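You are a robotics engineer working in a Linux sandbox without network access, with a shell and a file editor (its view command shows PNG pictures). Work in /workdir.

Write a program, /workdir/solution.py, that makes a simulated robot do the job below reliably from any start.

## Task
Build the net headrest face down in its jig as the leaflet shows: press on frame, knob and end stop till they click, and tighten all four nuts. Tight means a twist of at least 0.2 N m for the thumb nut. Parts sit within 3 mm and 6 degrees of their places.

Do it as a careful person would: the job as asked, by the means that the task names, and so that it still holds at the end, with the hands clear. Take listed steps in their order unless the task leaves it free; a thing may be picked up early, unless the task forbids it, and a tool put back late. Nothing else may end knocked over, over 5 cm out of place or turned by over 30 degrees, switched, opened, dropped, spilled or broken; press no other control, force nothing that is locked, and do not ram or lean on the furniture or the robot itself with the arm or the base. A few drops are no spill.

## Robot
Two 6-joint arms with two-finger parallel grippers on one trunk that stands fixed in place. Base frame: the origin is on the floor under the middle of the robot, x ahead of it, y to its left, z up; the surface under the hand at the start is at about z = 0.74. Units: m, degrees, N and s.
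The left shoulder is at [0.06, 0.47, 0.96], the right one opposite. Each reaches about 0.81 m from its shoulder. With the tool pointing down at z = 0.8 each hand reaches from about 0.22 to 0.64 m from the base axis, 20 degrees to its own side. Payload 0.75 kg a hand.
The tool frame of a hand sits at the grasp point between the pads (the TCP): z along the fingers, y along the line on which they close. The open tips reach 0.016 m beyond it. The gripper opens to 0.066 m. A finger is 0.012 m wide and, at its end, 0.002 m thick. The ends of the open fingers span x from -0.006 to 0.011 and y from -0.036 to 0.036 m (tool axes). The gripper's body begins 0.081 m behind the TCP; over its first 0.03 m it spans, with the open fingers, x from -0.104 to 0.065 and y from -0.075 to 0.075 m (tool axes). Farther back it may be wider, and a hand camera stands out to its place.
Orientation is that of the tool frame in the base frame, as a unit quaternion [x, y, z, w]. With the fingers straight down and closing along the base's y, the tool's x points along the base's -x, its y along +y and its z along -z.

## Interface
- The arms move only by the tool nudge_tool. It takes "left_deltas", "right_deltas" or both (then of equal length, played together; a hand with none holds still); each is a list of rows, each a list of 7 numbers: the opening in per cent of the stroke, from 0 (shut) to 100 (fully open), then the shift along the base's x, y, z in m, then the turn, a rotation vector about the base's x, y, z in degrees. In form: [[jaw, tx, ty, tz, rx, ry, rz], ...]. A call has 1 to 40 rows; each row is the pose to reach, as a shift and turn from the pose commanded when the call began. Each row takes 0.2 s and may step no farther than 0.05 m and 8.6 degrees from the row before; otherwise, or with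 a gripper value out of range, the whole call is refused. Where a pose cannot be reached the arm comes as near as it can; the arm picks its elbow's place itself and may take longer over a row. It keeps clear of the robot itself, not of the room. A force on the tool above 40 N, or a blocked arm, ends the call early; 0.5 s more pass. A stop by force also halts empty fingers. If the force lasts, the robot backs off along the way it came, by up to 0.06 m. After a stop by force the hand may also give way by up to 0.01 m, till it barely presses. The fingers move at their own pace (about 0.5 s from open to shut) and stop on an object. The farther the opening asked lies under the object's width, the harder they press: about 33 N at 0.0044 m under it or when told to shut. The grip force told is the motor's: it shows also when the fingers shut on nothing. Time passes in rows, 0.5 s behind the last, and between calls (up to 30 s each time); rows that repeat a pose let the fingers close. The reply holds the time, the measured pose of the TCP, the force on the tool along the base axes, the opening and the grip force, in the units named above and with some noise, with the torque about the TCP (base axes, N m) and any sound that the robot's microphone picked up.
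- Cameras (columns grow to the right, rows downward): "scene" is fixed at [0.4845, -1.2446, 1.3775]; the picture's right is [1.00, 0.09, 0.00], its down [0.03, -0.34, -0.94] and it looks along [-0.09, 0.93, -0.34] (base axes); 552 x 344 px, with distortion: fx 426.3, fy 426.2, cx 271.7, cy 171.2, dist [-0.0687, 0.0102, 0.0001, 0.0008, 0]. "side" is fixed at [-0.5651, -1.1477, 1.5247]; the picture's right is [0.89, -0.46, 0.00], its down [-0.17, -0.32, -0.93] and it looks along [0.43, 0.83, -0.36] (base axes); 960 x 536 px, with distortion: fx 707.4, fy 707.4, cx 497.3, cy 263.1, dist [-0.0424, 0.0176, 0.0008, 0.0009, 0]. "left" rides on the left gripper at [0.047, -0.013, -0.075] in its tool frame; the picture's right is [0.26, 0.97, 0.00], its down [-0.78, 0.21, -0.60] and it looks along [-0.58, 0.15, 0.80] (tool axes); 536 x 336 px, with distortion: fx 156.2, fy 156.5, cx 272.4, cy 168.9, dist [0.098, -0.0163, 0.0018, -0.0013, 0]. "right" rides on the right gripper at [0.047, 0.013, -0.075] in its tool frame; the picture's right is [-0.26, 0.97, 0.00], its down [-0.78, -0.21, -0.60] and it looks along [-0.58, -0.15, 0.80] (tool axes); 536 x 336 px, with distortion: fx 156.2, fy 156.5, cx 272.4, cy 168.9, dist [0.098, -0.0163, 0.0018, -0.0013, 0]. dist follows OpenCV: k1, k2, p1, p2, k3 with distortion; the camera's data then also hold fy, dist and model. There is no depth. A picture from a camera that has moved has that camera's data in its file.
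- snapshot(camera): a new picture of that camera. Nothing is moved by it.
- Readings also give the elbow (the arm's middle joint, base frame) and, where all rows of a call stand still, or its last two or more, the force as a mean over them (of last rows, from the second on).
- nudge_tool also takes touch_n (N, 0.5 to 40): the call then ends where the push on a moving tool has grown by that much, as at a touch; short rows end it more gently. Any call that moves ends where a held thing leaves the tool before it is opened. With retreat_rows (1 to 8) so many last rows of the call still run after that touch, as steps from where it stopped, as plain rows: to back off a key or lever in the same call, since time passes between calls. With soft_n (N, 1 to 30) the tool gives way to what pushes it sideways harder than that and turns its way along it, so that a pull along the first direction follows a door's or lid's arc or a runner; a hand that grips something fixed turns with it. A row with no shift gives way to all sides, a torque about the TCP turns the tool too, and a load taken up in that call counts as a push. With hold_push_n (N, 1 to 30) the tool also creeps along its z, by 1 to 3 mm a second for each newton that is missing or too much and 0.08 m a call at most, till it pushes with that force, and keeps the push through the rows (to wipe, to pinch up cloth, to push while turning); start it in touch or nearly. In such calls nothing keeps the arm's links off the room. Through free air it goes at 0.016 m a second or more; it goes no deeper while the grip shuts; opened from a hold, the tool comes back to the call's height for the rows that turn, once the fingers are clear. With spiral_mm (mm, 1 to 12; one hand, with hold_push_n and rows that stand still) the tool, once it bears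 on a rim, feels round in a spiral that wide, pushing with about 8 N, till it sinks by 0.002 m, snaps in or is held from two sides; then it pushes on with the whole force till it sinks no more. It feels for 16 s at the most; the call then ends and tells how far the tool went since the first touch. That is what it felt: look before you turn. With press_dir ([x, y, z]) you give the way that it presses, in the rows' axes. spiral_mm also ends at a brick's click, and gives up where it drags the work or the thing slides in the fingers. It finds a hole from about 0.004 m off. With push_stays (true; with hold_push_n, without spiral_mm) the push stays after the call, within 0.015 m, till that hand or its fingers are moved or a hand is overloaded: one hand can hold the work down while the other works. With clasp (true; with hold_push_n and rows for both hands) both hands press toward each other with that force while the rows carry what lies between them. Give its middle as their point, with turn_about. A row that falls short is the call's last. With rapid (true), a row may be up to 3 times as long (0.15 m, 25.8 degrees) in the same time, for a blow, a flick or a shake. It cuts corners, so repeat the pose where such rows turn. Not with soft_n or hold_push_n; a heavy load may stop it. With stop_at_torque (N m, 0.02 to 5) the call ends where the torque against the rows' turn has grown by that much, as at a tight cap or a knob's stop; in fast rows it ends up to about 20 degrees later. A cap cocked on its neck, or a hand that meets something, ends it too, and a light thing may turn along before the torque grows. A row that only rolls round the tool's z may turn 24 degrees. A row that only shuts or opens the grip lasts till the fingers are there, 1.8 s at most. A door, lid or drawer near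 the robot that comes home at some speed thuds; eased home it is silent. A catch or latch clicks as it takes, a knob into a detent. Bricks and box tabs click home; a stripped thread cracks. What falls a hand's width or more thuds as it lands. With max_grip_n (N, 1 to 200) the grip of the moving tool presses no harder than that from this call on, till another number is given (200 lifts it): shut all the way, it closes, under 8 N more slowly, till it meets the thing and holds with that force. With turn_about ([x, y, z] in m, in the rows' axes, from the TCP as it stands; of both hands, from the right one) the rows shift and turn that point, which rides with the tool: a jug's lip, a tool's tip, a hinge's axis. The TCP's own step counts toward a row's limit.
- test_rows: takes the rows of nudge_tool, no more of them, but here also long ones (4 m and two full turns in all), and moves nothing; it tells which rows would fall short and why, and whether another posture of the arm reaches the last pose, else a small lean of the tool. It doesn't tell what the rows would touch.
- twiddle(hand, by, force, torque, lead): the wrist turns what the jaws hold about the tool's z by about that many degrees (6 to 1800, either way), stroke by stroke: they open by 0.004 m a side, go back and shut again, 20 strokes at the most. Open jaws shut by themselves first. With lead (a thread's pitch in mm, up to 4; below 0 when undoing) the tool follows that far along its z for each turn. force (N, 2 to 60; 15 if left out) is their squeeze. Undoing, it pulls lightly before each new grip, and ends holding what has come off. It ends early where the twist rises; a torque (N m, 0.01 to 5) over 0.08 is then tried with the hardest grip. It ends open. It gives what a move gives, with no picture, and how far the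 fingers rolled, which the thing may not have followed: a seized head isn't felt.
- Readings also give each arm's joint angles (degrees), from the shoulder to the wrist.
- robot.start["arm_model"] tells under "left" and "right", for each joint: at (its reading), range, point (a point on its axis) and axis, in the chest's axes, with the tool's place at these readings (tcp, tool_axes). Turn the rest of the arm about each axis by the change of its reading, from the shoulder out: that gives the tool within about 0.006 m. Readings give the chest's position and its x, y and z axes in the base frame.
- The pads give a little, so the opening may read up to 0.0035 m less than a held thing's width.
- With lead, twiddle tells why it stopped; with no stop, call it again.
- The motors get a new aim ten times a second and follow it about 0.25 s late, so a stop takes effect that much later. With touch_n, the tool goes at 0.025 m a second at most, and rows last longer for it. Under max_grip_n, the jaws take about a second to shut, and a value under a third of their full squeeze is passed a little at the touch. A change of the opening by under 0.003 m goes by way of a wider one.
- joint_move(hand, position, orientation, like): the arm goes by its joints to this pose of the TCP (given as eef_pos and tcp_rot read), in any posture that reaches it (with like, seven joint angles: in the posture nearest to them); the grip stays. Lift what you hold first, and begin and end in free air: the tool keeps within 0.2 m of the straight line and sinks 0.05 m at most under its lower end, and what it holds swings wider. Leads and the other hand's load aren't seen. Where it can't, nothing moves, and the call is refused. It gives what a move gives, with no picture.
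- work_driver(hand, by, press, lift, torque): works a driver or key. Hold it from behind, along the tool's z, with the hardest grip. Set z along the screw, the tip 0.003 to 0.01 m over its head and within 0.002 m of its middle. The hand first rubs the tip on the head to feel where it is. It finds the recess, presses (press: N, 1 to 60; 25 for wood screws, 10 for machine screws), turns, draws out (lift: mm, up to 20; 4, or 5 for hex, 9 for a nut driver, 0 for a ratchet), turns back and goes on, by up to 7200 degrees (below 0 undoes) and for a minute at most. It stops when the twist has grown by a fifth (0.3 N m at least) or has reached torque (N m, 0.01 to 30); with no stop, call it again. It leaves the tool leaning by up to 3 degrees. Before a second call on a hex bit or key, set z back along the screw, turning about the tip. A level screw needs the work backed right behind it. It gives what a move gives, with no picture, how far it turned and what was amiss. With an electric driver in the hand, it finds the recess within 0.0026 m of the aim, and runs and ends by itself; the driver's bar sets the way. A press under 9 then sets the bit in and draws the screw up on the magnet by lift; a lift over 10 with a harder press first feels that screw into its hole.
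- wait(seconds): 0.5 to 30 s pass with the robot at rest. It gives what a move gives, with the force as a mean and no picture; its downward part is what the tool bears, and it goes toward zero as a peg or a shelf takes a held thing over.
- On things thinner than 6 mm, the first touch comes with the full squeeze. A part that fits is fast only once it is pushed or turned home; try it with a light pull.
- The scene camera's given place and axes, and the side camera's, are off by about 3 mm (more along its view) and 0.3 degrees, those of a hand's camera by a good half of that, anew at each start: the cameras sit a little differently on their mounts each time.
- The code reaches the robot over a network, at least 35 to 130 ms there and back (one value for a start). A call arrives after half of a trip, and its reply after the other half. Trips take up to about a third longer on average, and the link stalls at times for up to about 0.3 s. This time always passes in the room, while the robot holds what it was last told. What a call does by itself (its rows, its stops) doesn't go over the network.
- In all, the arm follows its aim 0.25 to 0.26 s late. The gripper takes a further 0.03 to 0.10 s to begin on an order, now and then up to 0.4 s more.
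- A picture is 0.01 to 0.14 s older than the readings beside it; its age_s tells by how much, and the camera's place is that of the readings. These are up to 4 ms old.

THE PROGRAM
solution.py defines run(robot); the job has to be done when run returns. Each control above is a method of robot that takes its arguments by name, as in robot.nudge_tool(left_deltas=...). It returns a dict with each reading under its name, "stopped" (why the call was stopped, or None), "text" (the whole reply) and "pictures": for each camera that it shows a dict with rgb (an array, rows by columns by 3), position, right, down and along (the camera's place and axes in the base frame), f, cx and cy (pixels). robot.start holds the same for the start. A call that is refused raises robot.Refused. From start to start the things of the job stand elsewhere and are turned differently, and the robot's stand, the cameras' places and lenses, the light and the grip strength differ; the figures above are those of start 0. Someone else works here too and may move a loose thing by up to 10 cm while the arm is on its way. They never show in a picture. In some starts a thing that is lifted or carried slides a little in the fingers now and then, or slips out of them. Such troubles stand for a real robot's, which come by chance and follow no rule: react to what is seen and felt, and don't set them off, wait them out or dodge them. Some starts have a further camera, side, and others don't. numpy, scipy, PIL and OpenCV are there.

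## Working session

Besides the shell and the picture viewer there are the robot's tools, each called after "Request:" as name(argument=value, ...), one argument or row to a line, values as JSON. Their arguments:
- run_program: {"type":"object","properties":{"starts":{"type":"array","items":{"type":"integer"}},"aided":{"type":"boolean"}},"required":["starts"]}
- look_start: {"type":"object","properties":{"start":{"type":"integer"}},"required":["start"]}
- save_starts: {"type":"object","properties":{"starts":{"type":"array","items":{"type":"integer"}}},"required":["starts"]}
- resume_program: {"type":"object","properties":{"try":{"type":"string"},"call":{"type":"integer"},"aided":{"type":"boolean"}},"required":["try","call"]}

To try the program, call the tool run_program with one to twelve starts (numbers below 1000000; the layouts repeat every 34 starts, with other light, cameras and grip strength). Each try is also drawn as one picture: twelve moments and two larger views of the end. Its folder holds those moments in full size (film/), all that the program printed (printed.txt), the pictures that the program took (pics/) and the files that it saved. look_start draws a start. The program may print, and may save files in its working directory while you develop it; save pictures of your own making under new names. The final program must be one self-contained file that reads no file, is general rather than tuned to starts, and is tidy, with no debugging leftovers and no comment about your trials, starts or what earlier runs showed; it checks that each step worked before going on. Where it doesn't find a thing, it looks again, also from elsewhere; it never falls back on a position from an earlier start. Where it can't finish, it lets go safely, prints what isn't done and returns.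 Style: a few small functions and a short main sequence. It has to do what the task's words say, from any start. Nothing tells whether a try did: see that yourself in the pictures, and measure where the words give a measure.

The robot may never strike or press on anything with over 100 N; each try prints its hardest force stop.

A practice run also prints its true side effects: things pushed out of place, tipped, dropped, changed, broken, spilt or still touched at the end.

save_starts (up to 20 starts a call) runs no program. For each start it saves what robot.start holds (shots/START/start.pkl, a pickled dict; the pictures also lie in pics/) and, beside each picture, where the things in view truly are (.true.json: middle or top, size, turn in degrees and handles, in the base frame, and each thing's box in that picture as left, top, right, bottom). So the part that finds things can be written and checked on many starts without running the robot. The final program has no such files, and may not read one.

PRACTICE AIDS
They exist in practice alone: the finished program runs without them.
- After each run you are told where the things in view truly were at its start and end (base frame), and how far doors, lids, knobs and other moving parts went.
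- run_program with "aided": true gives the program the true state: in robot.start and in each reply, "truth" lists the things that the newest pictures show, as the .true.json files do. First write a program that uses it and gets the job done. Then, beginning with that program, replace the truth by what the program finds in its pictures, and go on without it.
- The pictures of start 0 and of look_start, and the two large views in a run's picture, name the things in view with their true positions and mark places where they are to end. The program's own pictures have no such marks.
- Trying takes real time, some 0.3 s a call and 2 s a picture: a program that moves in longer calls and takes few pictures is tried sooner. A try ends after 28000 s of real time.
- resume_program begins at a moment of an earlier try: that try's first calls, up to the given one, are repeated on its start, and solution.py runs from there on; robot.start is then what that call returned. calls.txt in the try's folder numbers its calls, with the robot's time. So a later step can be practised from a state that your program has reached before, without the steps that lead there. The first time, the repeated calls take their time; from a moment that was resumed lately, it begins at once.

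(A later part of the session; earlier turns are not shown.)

View /workdir/dev/m.png

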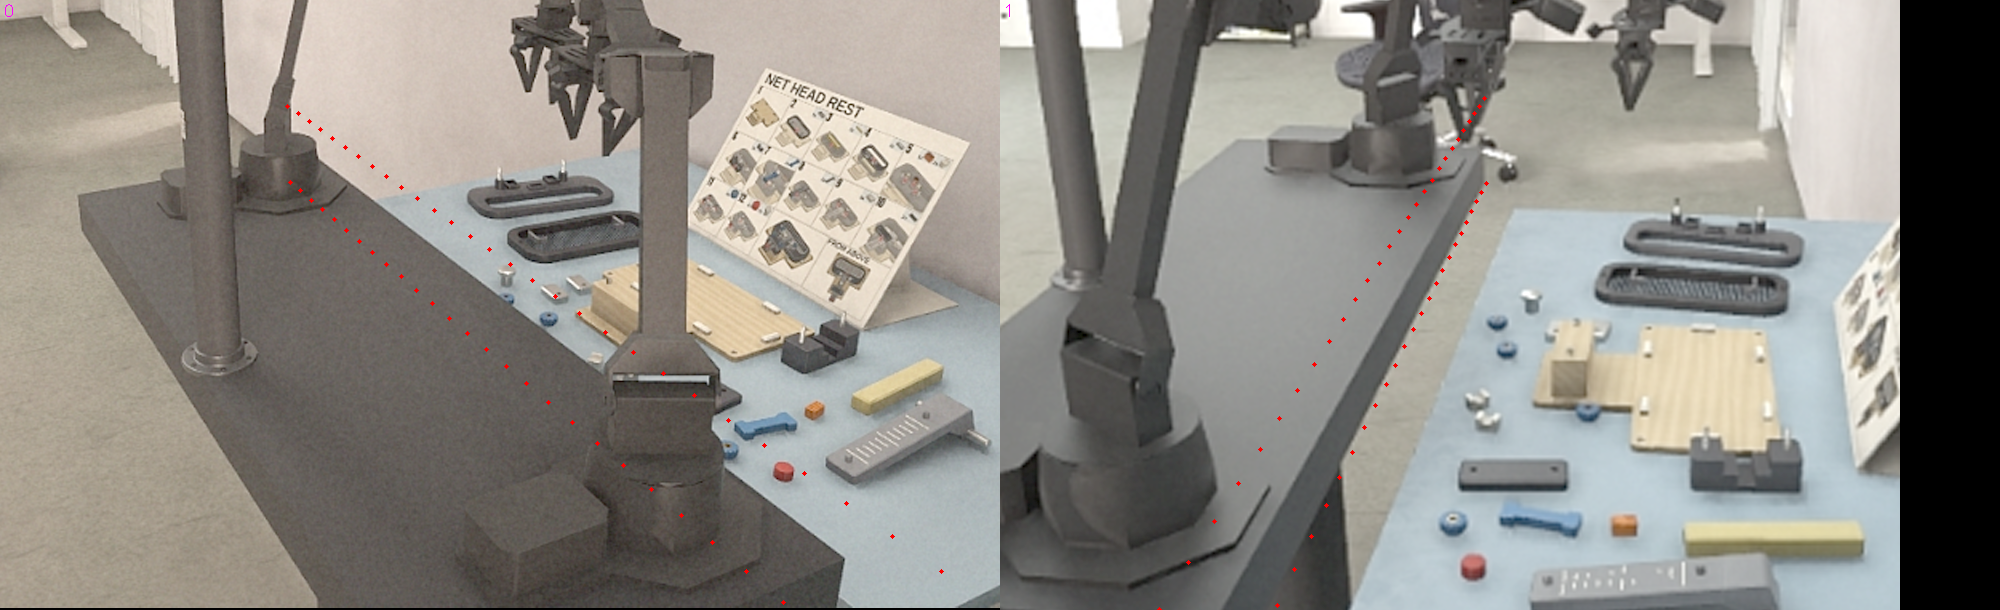

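```bash
cd /workdir; ls dev dev/src; cat dev/src/a_geometry.py dev/src/b_parts.py
```

```text
dev:
armfit.py
ba.py
boot.pkl
boot.py
cal.pkl
cal.py
d16.py
fr.py
fr2.py
fr3.py
geo.py
jig.pkl
jigba.py
leaflet.png
leaflet_flat.png
lib.py
m.png
models.py
mosaic.py
old_kin.py
pba.py
src
t.py
t2.py
tail.py
truth.py
vz.py
x1.py
x2.py
x3.py
x4.py
x5.py
x6.py
x7.py
xlib.py

dev/src:
a_geometry.py
b_parts.py
c_vision.py
d_kinematics.py
f_plan.py
"""Builds the net headrest in its jig with two arms and their hand cameras.

Lengths are in millimetres and angles in degrees; poses are 4 x 4 matrices in the jig's frame: origin on the table
under the middle of the net panel's place, x away from the robot, z up.
"""
import itertools

import cv2
import numpy as np
from scipy.spatial import ConvexHull
from scipy.spatial.transform import Rotation

cv2.setNumThreads(1)

TABLE = 740.0


# ---------------------------------------------------------------- poses

def shift(x=0.0, y=0.0, z=0.0):
    pose = np.zeros(np.broadcast(x, y, z).shape + (4, 4)) + np.eye(4)
    pose[..., 0, 3], pose[..., 1, 3], pose[..., 2, 3] = x, y, z
    return pose


def turn(axis, degrees):
    i, j = {"x": (1, 2), "y": (2, 0), "z": (0, 1)}[axis]
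    pose = np.zeros(np.shape(degrees) + (4, 4)) + np.eye(4)
    pose[..., i, i] = pose[..., j, j] = np.cos(np.radians(degrees))
    pose[..., j, i] = np.sin(np.radians(degrees))
    pose[..., i, j] = -pose[..., j, i]
    return pose


def from_twist(twist):
    pose = shift(*twist[:3])
    pose[:3, :3] = cv2.Rodrigues(np.radians(np.asarray(twist[3:], float)))[0]
    return pose


def to_twist(pose):
    return np.r_[pose[:3, 3], Rotation.from_matrix(pose[:3, :3]).as_rotvec(degrees=True)]


def inv(pose):
    return np.linalg.inv(pose)


def apply(pose, points):
    origin = pose[:3, 3] if pose.ndim == 2 else pose[..., None, :3, 3]
    return np.asarray(points, float) @ np.swapaxes(pose[..., :3, :3], -1, -2) + origin


def unit(vectors):
    return vectors / (np.linalg.norm(vectors, axis=-1, keepdims=True) + 1e-9)


def yaw_of(pose):
    return np.degrees(np.arctan2(-pose[0, 1], pose[1, 1]))


def wrap(degrees):
    return (degrees + 180) % 360 - 180


# ---------------------------------------------------------------- shapes

def outline(x, y, dx, dy, radius):
    """Corners of a rounded rectangle, anticlockwise."""
    steps = int(np.ceil(2 * np.sqrt(radius))) + 1
    corners = []
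    for k, (sx, sy) in enumerate(((1, 1), (-1, 1), (-1, -1), (1, -1))):
        angles = np.radians(90 * k + np.linspace(0, 90, steps))
        corners.append(np.c_[x + sx * (dx / 2 - radius) + radius * np.cos(angles),
                             y + sy * (dy / 2 - radius) + radius * np.sin(angles)])
    corners = np.vstack(corners)
    return corners[np.linalg.norm(corners - np.roll(corners, 1, 0), axis=1) > 0.1]


def outline_distance(points, x, y, dx, dy, radius):
    u = np.abs(points[..., 0] - x) - (dx / 2 - radius)
    v = np.abs(points[..., 1] - y) - (dy / 2 - radius)
    return np.hypot(np.maximum(u, 0), np.maximum(v, 0)) + np.minimum(np.maximum(u, v), 0) - radius


def edge_samples(start, end, first, second, paint):
    """Rows of point, direction, the two faces' normals, length and paint along edges."""
    length = np.linalg.norm(end - start, axis=1)
    count = np.ceil(length / 1.713).astype(int)
    share = np.concatenate([(np.arange(n) + 0.5) / n for n in count])[:, None]
    k = np.repeat(np.arange(len(count)), count)
    return np.c_[start[k] + (end - start)[k] * share, unit(end - start)[k], first[k], second[k],
                 length[k] / count[k], np.full(len(k), paint)]


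def swept_edges(corners, profile, paint):
    sides = unit(np.roll(corners, -1, 0) - corners) @ [[0, -1], [1, 0]]
    mitre = sides + np.roll(sides, 1, 0)
    mitre /= (mitre * sides).sum(1, keepdims=True)
    rings = [np.c_[corners - inset * mitre, np.full(len(corners), z)] for z, inset in profile]
    up = np.tile([0.0, 0.0, 1.0], (len(corners), 1))
    walls = [unit(np.c_[sides * (z1 - z0), up[:, 2] * (i1 - i0)])
             for (z0, i0), (z1, i1) in zip(profile, profile[1:])]
    faces = [np.c_[0.03 * sides, -up[:, 2]]] + walls + [up]
    edges = [(ring, np.roll(ring, -1, 0), faces[k], faces[k + 1]) for k, ring in enumerate(rings)]
    edges += [(rings[k], rings[k + 1], np.roll(wall, 1, 0), wall) for k, wall in enumerate(walls)]
    return edge_samples(*(np.vstack(column) for column in zip(*edges)), paint)


class Solid:
    """A rounded rectangle (x, y, dx, dy, radius), less its holes, swept through (z, inset) levels."""

    def __init__(self, paint, rect, levels, holes=(), frame=None):
        self.paint, self.rect, self.holes = paint, rect, holes
        self.profile = np.array([level if np.ndim(level) else (level, 0) for level in levels], float)
        self.frame = np.eye(4) if frame is None else frame
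        self.back = inv(self.frame)
        x, y, dx, dy, _ = rect
        self.low = np.array([x - dx / 2, y - dy / 2, self.profile[0, 0]])
        self.high = np.array([x + dx / 2, y + dy / 2, self.profile[-1, 0]])

    def edges(self):
        bore = [(self.low[2], 0), (self.high[2], 0)]
        rows = [swept_edges(outline(*self.rect), self.profile, self.paint)]
        rows += [swept_edges(outline(*hole)[::-1], bore, self.paint) for hole in self.holes]
        rows = np.vstack(rows)
        return moved_edges(self.frame, rows[self.own_distance(rows[:, :3]) < 0.3])

    def own_distance(self, points):
        z = points[..., 2]
        side = outline_distance(points, *self.rect) + np.interp(z, *self.profile.T)
        for hole in self.holes:
            side = np.maximum(side, -outline_distance(points, *hole))
        return np.maximum(side, np.maximum(self.low[2] - z, z - self.high[2]))

    def distance(self, points):
        return self.own_distance(apply(self.back, points))

    def hides(self, points, eye):
        points = apply(self.back, points)
        rays = apply(self.back, eye) - points + 1e-9
        a, b = (self.low - points) / rays, (self.high - points) / rays
        enter, leave = np.minimum(a, b).max(1).clip(0), np.maximum(a, b).min(1).clip(None, 1)
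        hidden = enter < leave
        if hidden.any():
            along = enter[hidden, None] + (leave - enter)[hidden, None] * np.linspace(0.05, 0.95, 9)
            inside = self.own_distance(points[hidden, None] + rays[hidden, None] * along[..., None])
            hidden[hidden] = inside.min(1) < -0.2
        return hidden


class Hull(Solid):
    """The convex hull of some corners."""

    def __init__(self, paint, corners):
        self.paint, self.corners, self.back = paint, np.array(corners, float), np.eye(4)
        self.hull = ConvexHull(self.corners)
        self.low, self.high = self.corners.min(0), self.corners.max(0)

    def edges(self):
        normals = self.hull.equations[:, :3]
        pairs = [(*np.delete(self.hull.simplices[a], k), a, b)
                 for (a, k), b in np.ndenumerate(self.hull.neighbors)
                 if a < b and normals[a] @ normals[b] < 0.995]
        start, end, a, b = np.array(pairs).T
        return edge_samples(self.corners[start], self.corners[end], normals[a], normals[b], self.paint)

    def own_distance(self, points):
        return (points @ self.hull.equations[:, :3].T + self.hull.equations[:, 3]).max(-1)


def moved_edges(pose, rows):
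    rows = rows.copy()
    rows[:, :12] = (rows[:, :12].reshape(-1, 3) @ pose[:3, :3].T).reshape(-1, 12)
    rows[:, :3] += pose[:3, 3]
    return rows


class Shape:
    """A union of solids, with the edges that can show in a picture."""

    def __init__(self, *solids):
        self.solids = solids
        self.edges = np.vstack([self.open_edges(solid) for solid in solids])
        self.low, self.high = self.edges[:, :3].min(0), self.edges[:, :3].max(0)

    def open_edges(self, solid):
        rows = solid.edges()
        for other in self.solids:
            if other is not solid:
                point, a, b = rows[:, :3], rows[:, 6:9], rows[:, 9:12]
                beside, across, beyond = (other.distance(point + i * a + j * b) < 0
                                          for i, j in ((0.4, -0.3), (-0.3, 0.4), (0.3, 0.3)))
                buried = (other.distance(point) < -0.3) | (beside & across) | ((beside | across) & ~beyond)
                rows = rows[~buried]
        return rows

    def distance(self, points):
        return np.min([solid.distance(points) for solid in self.solids], axis=0)

    def hides(self, points, eye):
        rays = eye - points + 1e-9
        a, b = (self.low - points) / rays, (self.high - points) / rays
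        near = np.minimum(a, b).max(1).clip(0) < np.maximum(a, b).min(1)
        if near.any():
            near[near] = np.any([solid.hides(points[near], eye) for solid in self.solids], axis=0)
        return near


# ---------------------------------------------------------------- the kit

# How a solid's side and top differ from what lies behind them in a picture.
WOOD, DARK, LIGHT, BLUE, RED, SHADED, WHITE, GREY, ANY, UNSEEN = range(10)
WARMER, BLUER, REDDER = (1, 0, -1), (-1, 0, 1), (1, -0.5, -0.5)
LIGHTER, DARKER, EITHER = (0.33,) * 3, (-0.33,) * 3, (0, 0, 0)
TINTS = np.array([(WARMER, WARMER), (DARKER, DARKER), (LIGHTER, LIGHTER), (BLUER, BLUER), (REDDER, REDDER),
                  (DARKER, LIGHTER), (EITHER, LIGHTER), (DARKER, EITHER), (EITHER, EITHER), (EITHER, EITHER)])

BOTH = (-1, 1)
ACROSS = turn("x", 90)
HALF_TURN, ROUND = (0, 180), tuple(range(0, 360, 20))


def disc(x, y, diameter):
    return x, y, diameter, diameter, diameter / 2


def mark(paint, rect, z):
    return Solid(paint, rect, (z - 0.05,))


def stud(x, y, foot, top):
    return Solid(ANY, disc(x, y, 5.6), (foot, top - 1.5, (top, 1)))


class Kind:
    """A kind of part, as it stands in the headrest, with its origin in the middle of its underside.

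    grips are (x, y, height of the fingertips, direction of closing, width, cost);
    twins are the turns that leave the part looking the same; rest is how it lies on the table.
    """

    def __init__(self, name, solids, grips, twins=(0,), count=1, rest=np.eye(4)):
        self.name, self.shape, self.grips = name, Shape(*solids), np.array(grips, float)
        self.twins, self.count, self.rest = twins, count, rest


JIG = Shape(Solid(WOOD, (0, 0, 155.2, 295.3, 8), (0, 9)),
            Solid(WOOD, (-124.75, 0, 129.5, 129.3, 8), (0, 9)),
            Solid(GREY, (-149.8, 0, 39.6, 103.7, 3), (9, 55.5)),
            *[Solid(WHITE, (65.9 * i, 70 * j, 9.1, 29.1, 3), (9, 16.1, (17.8, 1.3))) for i in BOTH for j in BOTH],
            *[Solid(WHITE, (0, 135.9 * j, 29.1, 9.1, 3), (9, 16.1, (17.8, 1.3))) for j in BOTH],
            *[Solid(ANY, disc(-149.8, 38 * j, 7.7), (55.5, 61.4, (64.4, 1.5))) for j in BOTH])

PANEL = Kind("net panel",
             [Solid(DARK, (0, 0, 120, 260, 35.5), (0, 16), [(0, 0, 89.4, 229.3, 22.5)]),
              Solid(UNSEEN, (0, 0, 100, 240, 26), (-0.5, 3)),
              *[Solid(SHADED, disc(0, 122.2 * j, 6.5), (16, 21.3, (23.3, 1))) for j in BOTH],
              *[Solid(LIGHT, (-27.1, 83.5 * j, 35.6, 3.5, 0), (11, 13)) for j in BOTH],
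              *[Solid(LIGHT, (-11.05, 75.4 * j, 3.5, 16.2, 0), (11, 13)) for j in BOTH]],
             [(52.4 * i, y, 5, 90, 15.3, abs(y) / 12) for i in BOTH for y in (-40, -20, 0, 20, 40)]
             + [(x, 122.3 * j, 10.5, 0, 15.3, 12) for j in BOTH for x in (-12, 12)])
CUSHION = Kind("cushion", [Solid(WOOD, (0, 0, 28, 160, 4.2), (0, 18.1, (22, 3.9)))],
               [(0, y, 9, 90, 28, abs(y) / 30) for y in (-50, -25, 0, 25, 50)], HALF_TURN)
FRAME = Kind("frame",
             [Solid(DARK, (0, 0, 123.2, 263.5, 38), (0, 14.3), [(18, 0, 52.3, 225, 18.4)]),
              *[Solid(SHADED, (x, y, dx + 5, dy + 5, 0), (14.3, 22.4), [(x, y, dx, dy, 0)])
                for x, y, dx, dy in ((-42.1, 40.2, 25.2, 17.2), (-42.1, -40.2, 25.2, 17.2), (-21.3, 0, 15.2, 25.2))],
              *[Solid(SHADED, disc(-42.1, 64.3 * j, 17.4), (14.3, 31.7)) for j in BOTH],
              *[stud(-42.1, 64.3 * j, 31.7, 58) for j in BOTH]],
             [(-34.9, y, 3, 90, 53.5, abs(y) / 12) for y in (-50, -25, 0, 25, 50)]
             + [(-21.3, 0, 15.8, 0, 30.2, 5)])
TILT_PAWL = Kind("tilt pawl", [Solid(RED, (0, 0, 14, 24, 1.8), (0, 13))],
                 [(0, 0, 6, 0, 24, 0), (0, 0, 6, 90, 14, 0.3)], HALF_TURN)
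LINER = Kind("liner", [Solid(WHITE, (0, 7.8, 24, 15.6, 0), (-7.9, 7.9), [disc(0, 16, 12)], ACROSS)],
             [(0, 0, 7.5, 90, 24, 0), (0, 0, 5.5, 0, 16, 1)], HALF_TURN, 2)
SADDLE = Kind("saddle",
              [Solid(DARK, (0, 0, 43.8, 108, 6), (0, 8)),
               *[Solid(DARK, (0, y * j, 43.8, 24, radius), (8, top)) for j in BOTH
                 for y, radius, top in ((42, 6, 36), (34.6, 0, 36), (20.3, 0, 20))],
               *[stud(0, 40 * j, 36, 61) for j in BOTH]],
              [(0, y * j, z, 90, 44, cost) for j in BOTH for y, z, cost in ((15, 9, 0), (31, 22, 0.7))], HALF_TURN)
LIFT_PAWL = Kind("lift pawl",
                 [Solid(BLUE, (0, 0, 60, 15.9, 0), (0, 11.3)),
                  *[Solid(BLUE, (30.55 * i, 0, 13.9, 25.8, 2.8), (0, 11.3)) for i in BOTH]],
                 [(0, 0, 5, 0, 16, 1)] + [(31 * i, 0, 2.5, 0, 26, 0) for i in BOTH], HALF_TURN)
POST = Kind("post",
            [Solid(ANY, (-95.5, 0, 195, 44, 5), (30, 44.2, (46, 1.8))),
             Solid(ANY, disc(0, 12, 11.6), (-50, 50), frame=ACROSS),
             Solid(DARK, disc(0, 12, 24), (-22, 22), frame=ACROSS),
             Hull(ANY, [(x, 22 * j, z) for j in BOTH for x, z in ((2, 44), (8, 12), (-10, 13), (-35, 30), (-35, 44))]),
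             *[Solid(SHADED, disc(x, 0, 8), (46, 52, (54, 1))) for x in (-50, -178)],
             *[mark(LIGHT, (x, 0, 1.8, 32, 0), 46) for x in (-65, -115, -165)]],
            [(x, 0, 33, 0, 44, abs(x + 72) / 12) for x in (-72, -55)], rest=shift(z=12) @ turn("y", -8.9) @ shift(z=-12))
CLAMP = Kind("clamp", [Solid(ANY, (0, 0, 26, 45, 5), (0, 11, (13, 2))), mark(DARK, disc(0, 12, 6.8), 13)],
             [(0, 0, 3.5, 90, 26, 0), (0, 0, 3.5, 0, 45, 1)], count=2)
COVER = Kind("cover",
             [Solid(DARK, (0, 0, 44.2, 108, 6), (0, 9.2, (11.9, 2.7))),
              *[mark(DARK, disc(0, 40 * j, 7), 11.9) for j in BOTH]],
             [(0, y, 2.5, 90, 44, abs(y) / 25) for y in (-25, 0, 25)], HALF_TURN)
NUT = Kind("thumb nut",
           [Solid(BLUE, disc(0, 0, 25.1), ((0, 2), 3, 12.5, (14, 1.5))), mark(WOOD, disc(0, 0, 9.8), 14)],
           [(0, 0, 3.5, 0, 26, 0)], ROUND, 4)
END_STOP = Kind("end stop", [Solid(RED, disc(0, 0, 22), (0, 12.3, (13.8, 1.5)))], [(0, 0, 3.5, 0, 22, 0)], ROUND)
KNOB = Kind("knob", [Solid(ANY, disc(0, 0, 19.5), (0, 20)), Solid(ANY, disc(0, 0, 27.5), (20, 25.8, (28, 2.2)))],
            [(0, 0, 17, 0, 28, 0)], ROUND)
KINDS = (PANEL, FRAME, POST, SADDLE, COVER, CUSHION, LIFT_PAWL, TILT_PAWL, END_STOP, NUT, CLAMP, KNOB, LINER)

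# Room to keep out of: round the leaflet (jig frame) and the robot's own stand (base frame).
LEAFLET = Shape(Hull(UNSEEN, [(x + back, y, z) for x, y in ((105, -225), (125, 0), (105, 225))
                              for back, z in ((0, 0), (80, 250), (250, 0), (250, 250))]))
STAND = Shape(Solid(UNSEEN, (0, 0, 350, 1500, 0), (700, 895)))

# One finger and its knuckle in the tool's frame, with y counted from the fingertip's inner face.
FINGER = np.array([(8.9, 0, 16), (0, 0, 16), (9, 1.2, 16), (0, 1.2, 16),
                   (21, 4, -40), (20.7, 24.5, -40), (-19, 4.5, -45), (-19, 25, -45)])
KNUCKLE = np.array([(x, y, z) for y in (5, 33) for x, z in
                    ((22, -39), (28.5, -48), (29.5, -54), (20, -66), (-19, -45), (-19, -85), (10, -85))])
PAD = (4.3, 0, 12.0)


def gripper_balls(opening):
    """Balls (x, y, z, radius) that fill the fingers and the hand."""
    balls = [(x, y, -96, 15) for x in (-8, 10) for y in range(-60, 61, 20)]
    balls += [(54, 12, -84, 13), (54, -12, -84, 13), (35, 0, -94, 13), (-82, 0, -112, 27), (-50, 0, -120, 25),
              (0, 0, -125, 32), (0, 0, -160, 30), (0, 0, -200, 35)]
    for back in (0.8, 4, 8, 13, 19, 26, 35, 45, 56, 70, 86):
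        inner, outer = min(0.08 * back, 5), min(1.5 + 0.45 * back, 33)
        radius = (outer - inner) / 2
        low, high = max(-0.5 - 0.31 * back, -19) + radius, min(9 + 0.24 * back, 29) - radius
        balls += [(x, j * (opening / 2 + inner + radius), 16 - back, radius)
                  for x in np.linspace(low, high, 3) for j in BOTH]
    return np.array(balls, float)
```

```bash
cd /workdir; cat dev/src/c_vision.py dev/src/d_kinematics.py
```

```text
# ---------------------------------------------------------------- pictures

class View:
    """A hand camera's picture, the camera's pose and the pixels that the fingers leave free."""

    def __init__(self, picture, pose):
        self.rgb = np.asarray(picture["rgb"], np.float32)
        self.focal = np.array([picture["f"], picture.get("fy", picture["f"])])
        self.centre = np.array([picture["cx"], picture["cy"]])
        self.lens = np.array(picture.get("dist", np.zeros(5)), float)
        self.pose = pose
        self.free = np.zeros(self.rgb.shape[:2], np.uint8)
        self.free[4:-3, 3:-3] = 1

    def project(self, points):
        seen = apply(inv(self.pose), points)
        depth = np.maximum(seen[..., 2], 1e-3)
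        x, y = seen[..., 0] / depth, seen[..., 1] / depth
        r2 = np.minimum(x * x + y * y, 5.0)
        k1, k2, p1, p2 = self.lens[:4]
        gain = 1 + k1 * r2 + k2 * r2 * r2 + 2 * (p1 * y + p2 * x).clip(-0.02, 0.02)
        return np.stack([x * gain + p2 * r2, y * gain + p1 * r2], -1).clip(-9, 9) * self.focal + self.centre

    def colours(self, pixels):
        return cv2.remap(self.rgb, pixels.astype(np.float32), None, cv2.INTER_LINEAR,
                         borderMode=cv2.BORDER_REPLICATE)

    def shows(self, pixels):
        rows, columns = self.free.shape
        pixels = np.rint(pixels).astype(int)
        return self.free[pixels[..., 1].clip(0, rows - 1), pixels[..., 0].clip(0, columns - 1)] > 0

    def cover(self, points, margin=5):
        polygon = cv2.convexHull(np.rint(self.project(points)).astype(np.int32))
        cv2.fillConvexPoly(self.free, polygon, 0)
        cv2.polylines(self.free, [polygon], True, 0, margin)

    def outlines(self, bodies, others=()):
        """The edge samples of (shape, pose) bodies that should show in this picture."""
        eye, rows = self.pose[:3, 3], []
        for shape, pose in bodies:
            rays = unit(apply(inv(pose), eye) - shape.edges[:, :3])
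            first, second = (rays * shape.edges[:, 6:9]).sum(1), (rays * shape.edges[:, 9:12]).sum(1)
            lighter = (shape.edges[:, 6:9] - shape.edges[:, 9:12]) @ pose[2, :3]
            crease = (first > 0.15) & (second > 0.15) & (np.abs(lighter) > 0.55)
            edges = shape.edges.copy()
            edges[crease & (lighter > 0), 6:9] *= -1
            edges[crease & (lighter < 0), 9:12] *= -1
            edges[crease, 13] = LIGHT
            edges[first < 0, 6:12] = np.roll(edges[first < 0, 6:12], 3, axis=1)
            rows.append(moved_edges(pose, edges[((first * second < 0) | crease) & (shape.edges[:, 13] != UNSEEN)]))
        rows = np.vstack(rows)
        rows = rows[self.shows(self.project(rows[:, :3]))]
        for shape, pose in [*bodies, *others]:
            back = inv(pose)
            rows = rows[~shape.hides(apply(back, rows[:, :3]), apply(back, eye))]
        return rows


class Edges:
    """What a picture shows across each sample of an expected outline."""

    def __init__(self, view, rows, reach):
        self.view, self.points, self.reach = view, rows[:, :3], reach
        self.pixels = view.project(self.points)
        along = view.project(self.points + 0.1 * rows[:, 3:6]) - self.pixels
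        outward = view.project(self.points + 0.1 * (rows[:, 6:9] + rows[:, 9:12])) - self.pixels
        self.weight = np.minimum(np.linalg.norm(along, axis=1) * 10 * rows[:, 12] / 3, 1)
        along = unit(along)
        self.normal = along @ [[0, -1], [1, 0]]
        self.normal *= np.sign((self.normal * outward).sum(1, keepdims=True))
        steps = np.arange(-reach - 2, reach + 3)
        line = self.pixels[:, None] + steps[:, None] * self.normal[:, None]
        colour = sum(view.colours(line + k * along[:, None]) for k in (-1, 0, 1)) / 3
        change = colour[:, 2:] - colour[:, :-2]
        slope = np.linalg.norm(change, axis=2)
        before, here, after = slope[:, :-2], slope[:, 1:-1], slope[:, 2:]
        peak = (here > before) & (here >= after) & view.shows(line[:, 2:-2])
        self.offset = steps[2:-2] + peak * 0.5 * (after - before) / (np.abs(2 * here - before - after) + 1e-6)
        relative = (change / (colour[:, 2:] + colour[:, :-2] + 30))[:, 1:-1]
        tint = TINTS[rows[:, 13].astype(int), (rows[:, 8] > 0.5).astype(int)]
        contrast = np.where(tint.any(1, keepdims=True), -(relative * tint[:, None]).sum(2),
                            np.abs(relative).max(2)).clip(0)
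        self.strength = peak * contrast ** 2 / (cv2.dilate(peak * contrast, np.ones((1, 7))) ** 2 + 0.03 ** 2)
        self.inside = colour[:, reach]

    def jacobian(self, pivot):
        local = apply(inv(pivot), self.points)
        moved = np.stack([apply(pivot @ from_twist(0.02 * step), local) for step in np.eye(6)])
        return ((self.view.project(moved) - self.pixels) * self.normal).sum(2).T / 0.02

    def match(self, expected, blur):
        """For each sample, how well an edge lies near the expected offset, and where."""
        votes = self.strength * np.exp(-0.5 * ((self.offset - expected[:, None]) / blur) ** 2)
        total = votes.sum(1)
        return total, (votes * self.offset).sum(1) / (total + 1e-9)

    def best_guess(self, jacobian, spread):
        guesses = GUESSES @ spread.T
        response = cv2.GaussianBlur(self.strength, (11, 1), 1 + self.reach / 12) * (2.5 + self.reach / 5)
        response = np.pad(np.minimum(response, 1), ((0, 0), (1, 1)))
        some = slice(None, None, 1 + len(response) // 300)
        index = (jacobian[some] @ guesses.T + self.reach + 1.5).clip(0, 2 * self.reach + 2).astype(int)
        score = self.weight[some] @ np.take_along_axis(response[some], index, 1) / self.weight[some].sum()
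        return guesses[np.argmax(score - 0.004 * (GUESSES ** 2).sum(1))]


GUESSES = np.random.default_rng(0).normal(size=(1500, 6)) * np.linspace(0, 1.1, 1500)[:, None] ** 0.5


def fit(view, bodies, pivot, doubt, others=(), reach=8):
    """Moves bodies together, by about doubt round pivot, till their outlines lie on the picture's edges.

    Returns the move, the share of the outlines that was found, and the information gained at pivot.
    """
    doubt = np.diag(np.square(doubt)) if np.ndim(doubt) == 1 else doubt
    prior, twist, move = inv(doubt), np.zeros(6), np.eye(4)
    for stage, blurs in enumerate(((1 + reach / 6,) * 3 + (1.5, 1.5), (1.5, 1.2, 1, 0.8), (0.8, 0.7, 0.7))):
        rows = view.outlines([(shape, move @ pose) for shape, pose in bodies], others)
        if len(rows) < 6:
            return np.eye(4), 0.0, np.zeros((6, 6))
        edges = Edges(view, rows, (reach, min(reach, 5), 3)[stage])
        jacobian = edges.jacobian(move @ pivot)
        step = np.zeros(6) if stage else edges.best_guess(jacobian, np.linalg.cholesky(doubt))
        for blur in blurs:
            found, offset = edges.match(jacobian @ step, blur)
            weight = edges.weight * found / (found + 0.2) / blur ** 2
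            weight /= 1 + weight.sum() / 300
            information = jacobian.T @ (jacobian * weight[:, None])
            step = np.linalg.solve(information + prior, jacobian.T @ (weight * offset) - prior @ twist)
        twist = to_twist(from_twist(twist) @ from_twist(step))
        move = pivot @ from_twist(twist) @ inv(pivot)
    return move, np.average(np.minimum(found, 1), weights=edges.weight + 1e-9), information


# ---------------------------------------------------------------- kinematics

SHOULDERS = {"left": shift(60, 470, 960), "right": shift(60, -470, 960)}
SENSES = {"left": np.array([-1, 1, 1, -1, 1, -1]), "right": np.ones(6)}
MOUNTS = {"left": from_twist([47.14, -12.52, -75, -31.18, -24.0, 72.39]),
          "right": from_twist([47.14, 12.52, -75, -25.7, -33.41, 100.83])}
ELBOW, FOREARM, TOOL = (59.55, 0, 300.0), 300.0, 199.8
AXES = (2, 1, 1, 2, 1, 2)
LOWEST, HIGHEST = np.array([-120, -60, 25, -140, 12, -172]), np.array([120, 68, 160, 140, 122, 172])


def links(hand, joints):
    """The poses of the six links; the last is the tool's."""
    steps = (SHOULDERS[hand], np.eye(4), shift(*ELBOW), shift(z=FOREARM), np.eye(4), shift(z=TOOL))
    pose, poses = np.eye(4), []
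    for step, axis, angle in zip(steps, AXES, joints):
        pose = pose @ step @ turn("xyz"[axis], angle)
        poses.append(pose)
    return np.array(poses)


def joints_for(hand, tools):
    """Joint angles for tool poses in the base frame; beyond its reach the arm is stretched toward them."""
    x, y, z = np.moveaxis(tools[..., :3, 3] - TOOL * tools[..., :3, 2] - SHOULDERS[hand][:3, 3], -1, 0)
    upper, crank = np.linalg.norm(ELBOW), np.arctan2(ELBOW[0], ELBOW[2])
    bend = np.arccos(np.clip((x * x + y * y + z * z - upper ** 2 - FOREARM ** 2) / (2 * upper * FOREARM), -1, 1))
    lean = np.arctan2(np.hypot(x, y), z) - np.arctan2(FOREARM * np.sin(bend), upper + FOREARM * np.cos(bend))
    arm = np.degrees([np.arctan2(y, x), lean - crank, bend + crank])
    rest = turn("y", -arm[1] - arm[2]) @ turn("z", -arm[0]) @ tools
    wrist = np.degrees([np.arctan2(rest[..., 1, 2], rest[..., 0, 2]), np.arccos(rest[..., 2, 2].clip(-1, 1)),
                        np.arctan2(rest[..., 2, 1], -rest[..., 2, 0])])
    return np.stack([*arm, *wrist], -1)


def joint_room(joints):
    """How far the joints are from the nearest end of their useful ranges."""
    return np.minimum(joints - LOWEST, HIGHEST - joints).min(-1)


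def weight_torques(poses):
    """Roughly the torque, in N m, that the arm's weight puts on each joint."""
    torques = np.zeros(6)
    for mass, link, centre in ((0.8, 1, (20, 0, 200)), (0.75, 2, (0, 0, 190)), (1.0, 5, (5, 0, -110))):
        lever = apply(poses[link], centre) - poses[:, :3, 3]
        axes = poses[range(6), :3, AXES]
        torques[:link + 1] += (0.0098 * mass * (lever[:, 0] * axes[:, 1] - lever[:, 1] * axes[:, 0]))[:link + 1]
    return torques


class Calibration:
    """The jig's place and each arm's joint offsets, sag and camera seat, from sightings of the jig."""

    ARM_GUESS = np.r_[np.zeros(6), 0, 0.03, 0.1, 0.2, 0, 0, np.zeros(6)]
    ARM_SPREAD = np.r_[1, 1, 0.7, 3, 2, 3, 0.01, 0.08, 0.1, 0.3, 0.3, 0.01, 1.2, 1.2, 1.2, 0.2, 0.2, 0.2]
    PLAY = np.array([0.3, 0.3, 0.3, 0.06, 0.06, 0.06])
    SLOTS = {"left": slice(3, 21), "right": slice(21, 39)}

    def __init__(self):
        self.guess = np.r_[0, 0, 0, self.ARM_GUESS, self.ARM_GUESS]
        self.spread = np.r_[30, 30, 0.1, self.ARM_SPREAD, self.ARM_SPREAD]
        self.values, self.covariance = self.guess.copy(), np.diag(self.spread ** 2)
        self.sightings = []

    def jig(self):
        return shift(*self.values[:2], TABLE) @ turn("z", self.values[2])

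    def deviation(self, hand, joints):
        values = self.values[self.SLOTS[hand]]
        return values[:6] + values[6:12] * weight_torques(links(hand, joints))

    def tool(self, hand, joints):
        return inv(self.jig()) @ links(hand, joints + self.deviation(hand, joints))[-1]

    def joints(self, hand, tool):
        joints = joints_for(hand, self.jig() @ tool)
        return joints - self.deviation(hand, joints - self.deviation(hand, joints))

    def room(self, hand, tools):
        return joint_room(joints_for(hand, self.jig() @ tools) - self.values[self.SLOTS[hand]][:6])

    def mount(self, hand):
        return MOUNTS[hand] @ from_twist(self.values[self.SLOTS[hand]][12:])

    def camera(self, hand, joints):
        """The camera's pose, and how it moves against the jig with each of the values."""
        poses = links(hand, joints + self.deviation(hand, joints))
        camera = poses[-1] @ self.mount(hand)
        seen = inv(camera) @ np.vstack([poses, [self.jig()]])
        axes = seen[range(7), :3, AXES + (2,)]
        turns = np.c_[np.radians(np.cross(seen[:, :3, 3], axes)), axes].T
        slopes = np.zeros((6, len(self.values)))
        slopes[:3, :2], slopes[:, 2] = -camera[:2, :3].T, -turns[:, 6]
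        slopes[:, self.SLOTS[hand]] = np.c_[turns[:, :6], turns[:, :6] * weight_torques(poses), np.eye(6)]
        return inv(self.jig()) @ camera, slopes

    def doubt(self, hand, joints):
        """Covariance of the camera's pose against the jig."""
        slopes = self.camera(hand, joints)[1]
        return slopes @ self.covariance @ slopes.T + np.diag(self.PLAY ** 2)

    def learn(self, hand, joints, camera, information):
        weight = inv(inv(information + 1e-6 * np.eye(6)) + np.diag(self.PLAY ** 2))
        self.sightings.append((hand, joints, camera, weight))
        for _ in range(3 if len(self.sightings) < 12 else 1):
            matrix, vector = np.diag(self.spread ** -2), (self.guess - self.values) / self.spread ** 2
            for hand, joints, seen, weight in self.sightings:
                camera, slopes = self.camera(hand, joints)
                error = to_twist(inv(camera) @ seen)
                pull = slopes.T @ weight / (1 + error @ weight @ error / 20)
                matrix, vector = matrix + pull @ slopes, vector + pull @ error
            self.covariance = inv(matrix)
            self.values = self.values + self.covariance @ vector
```

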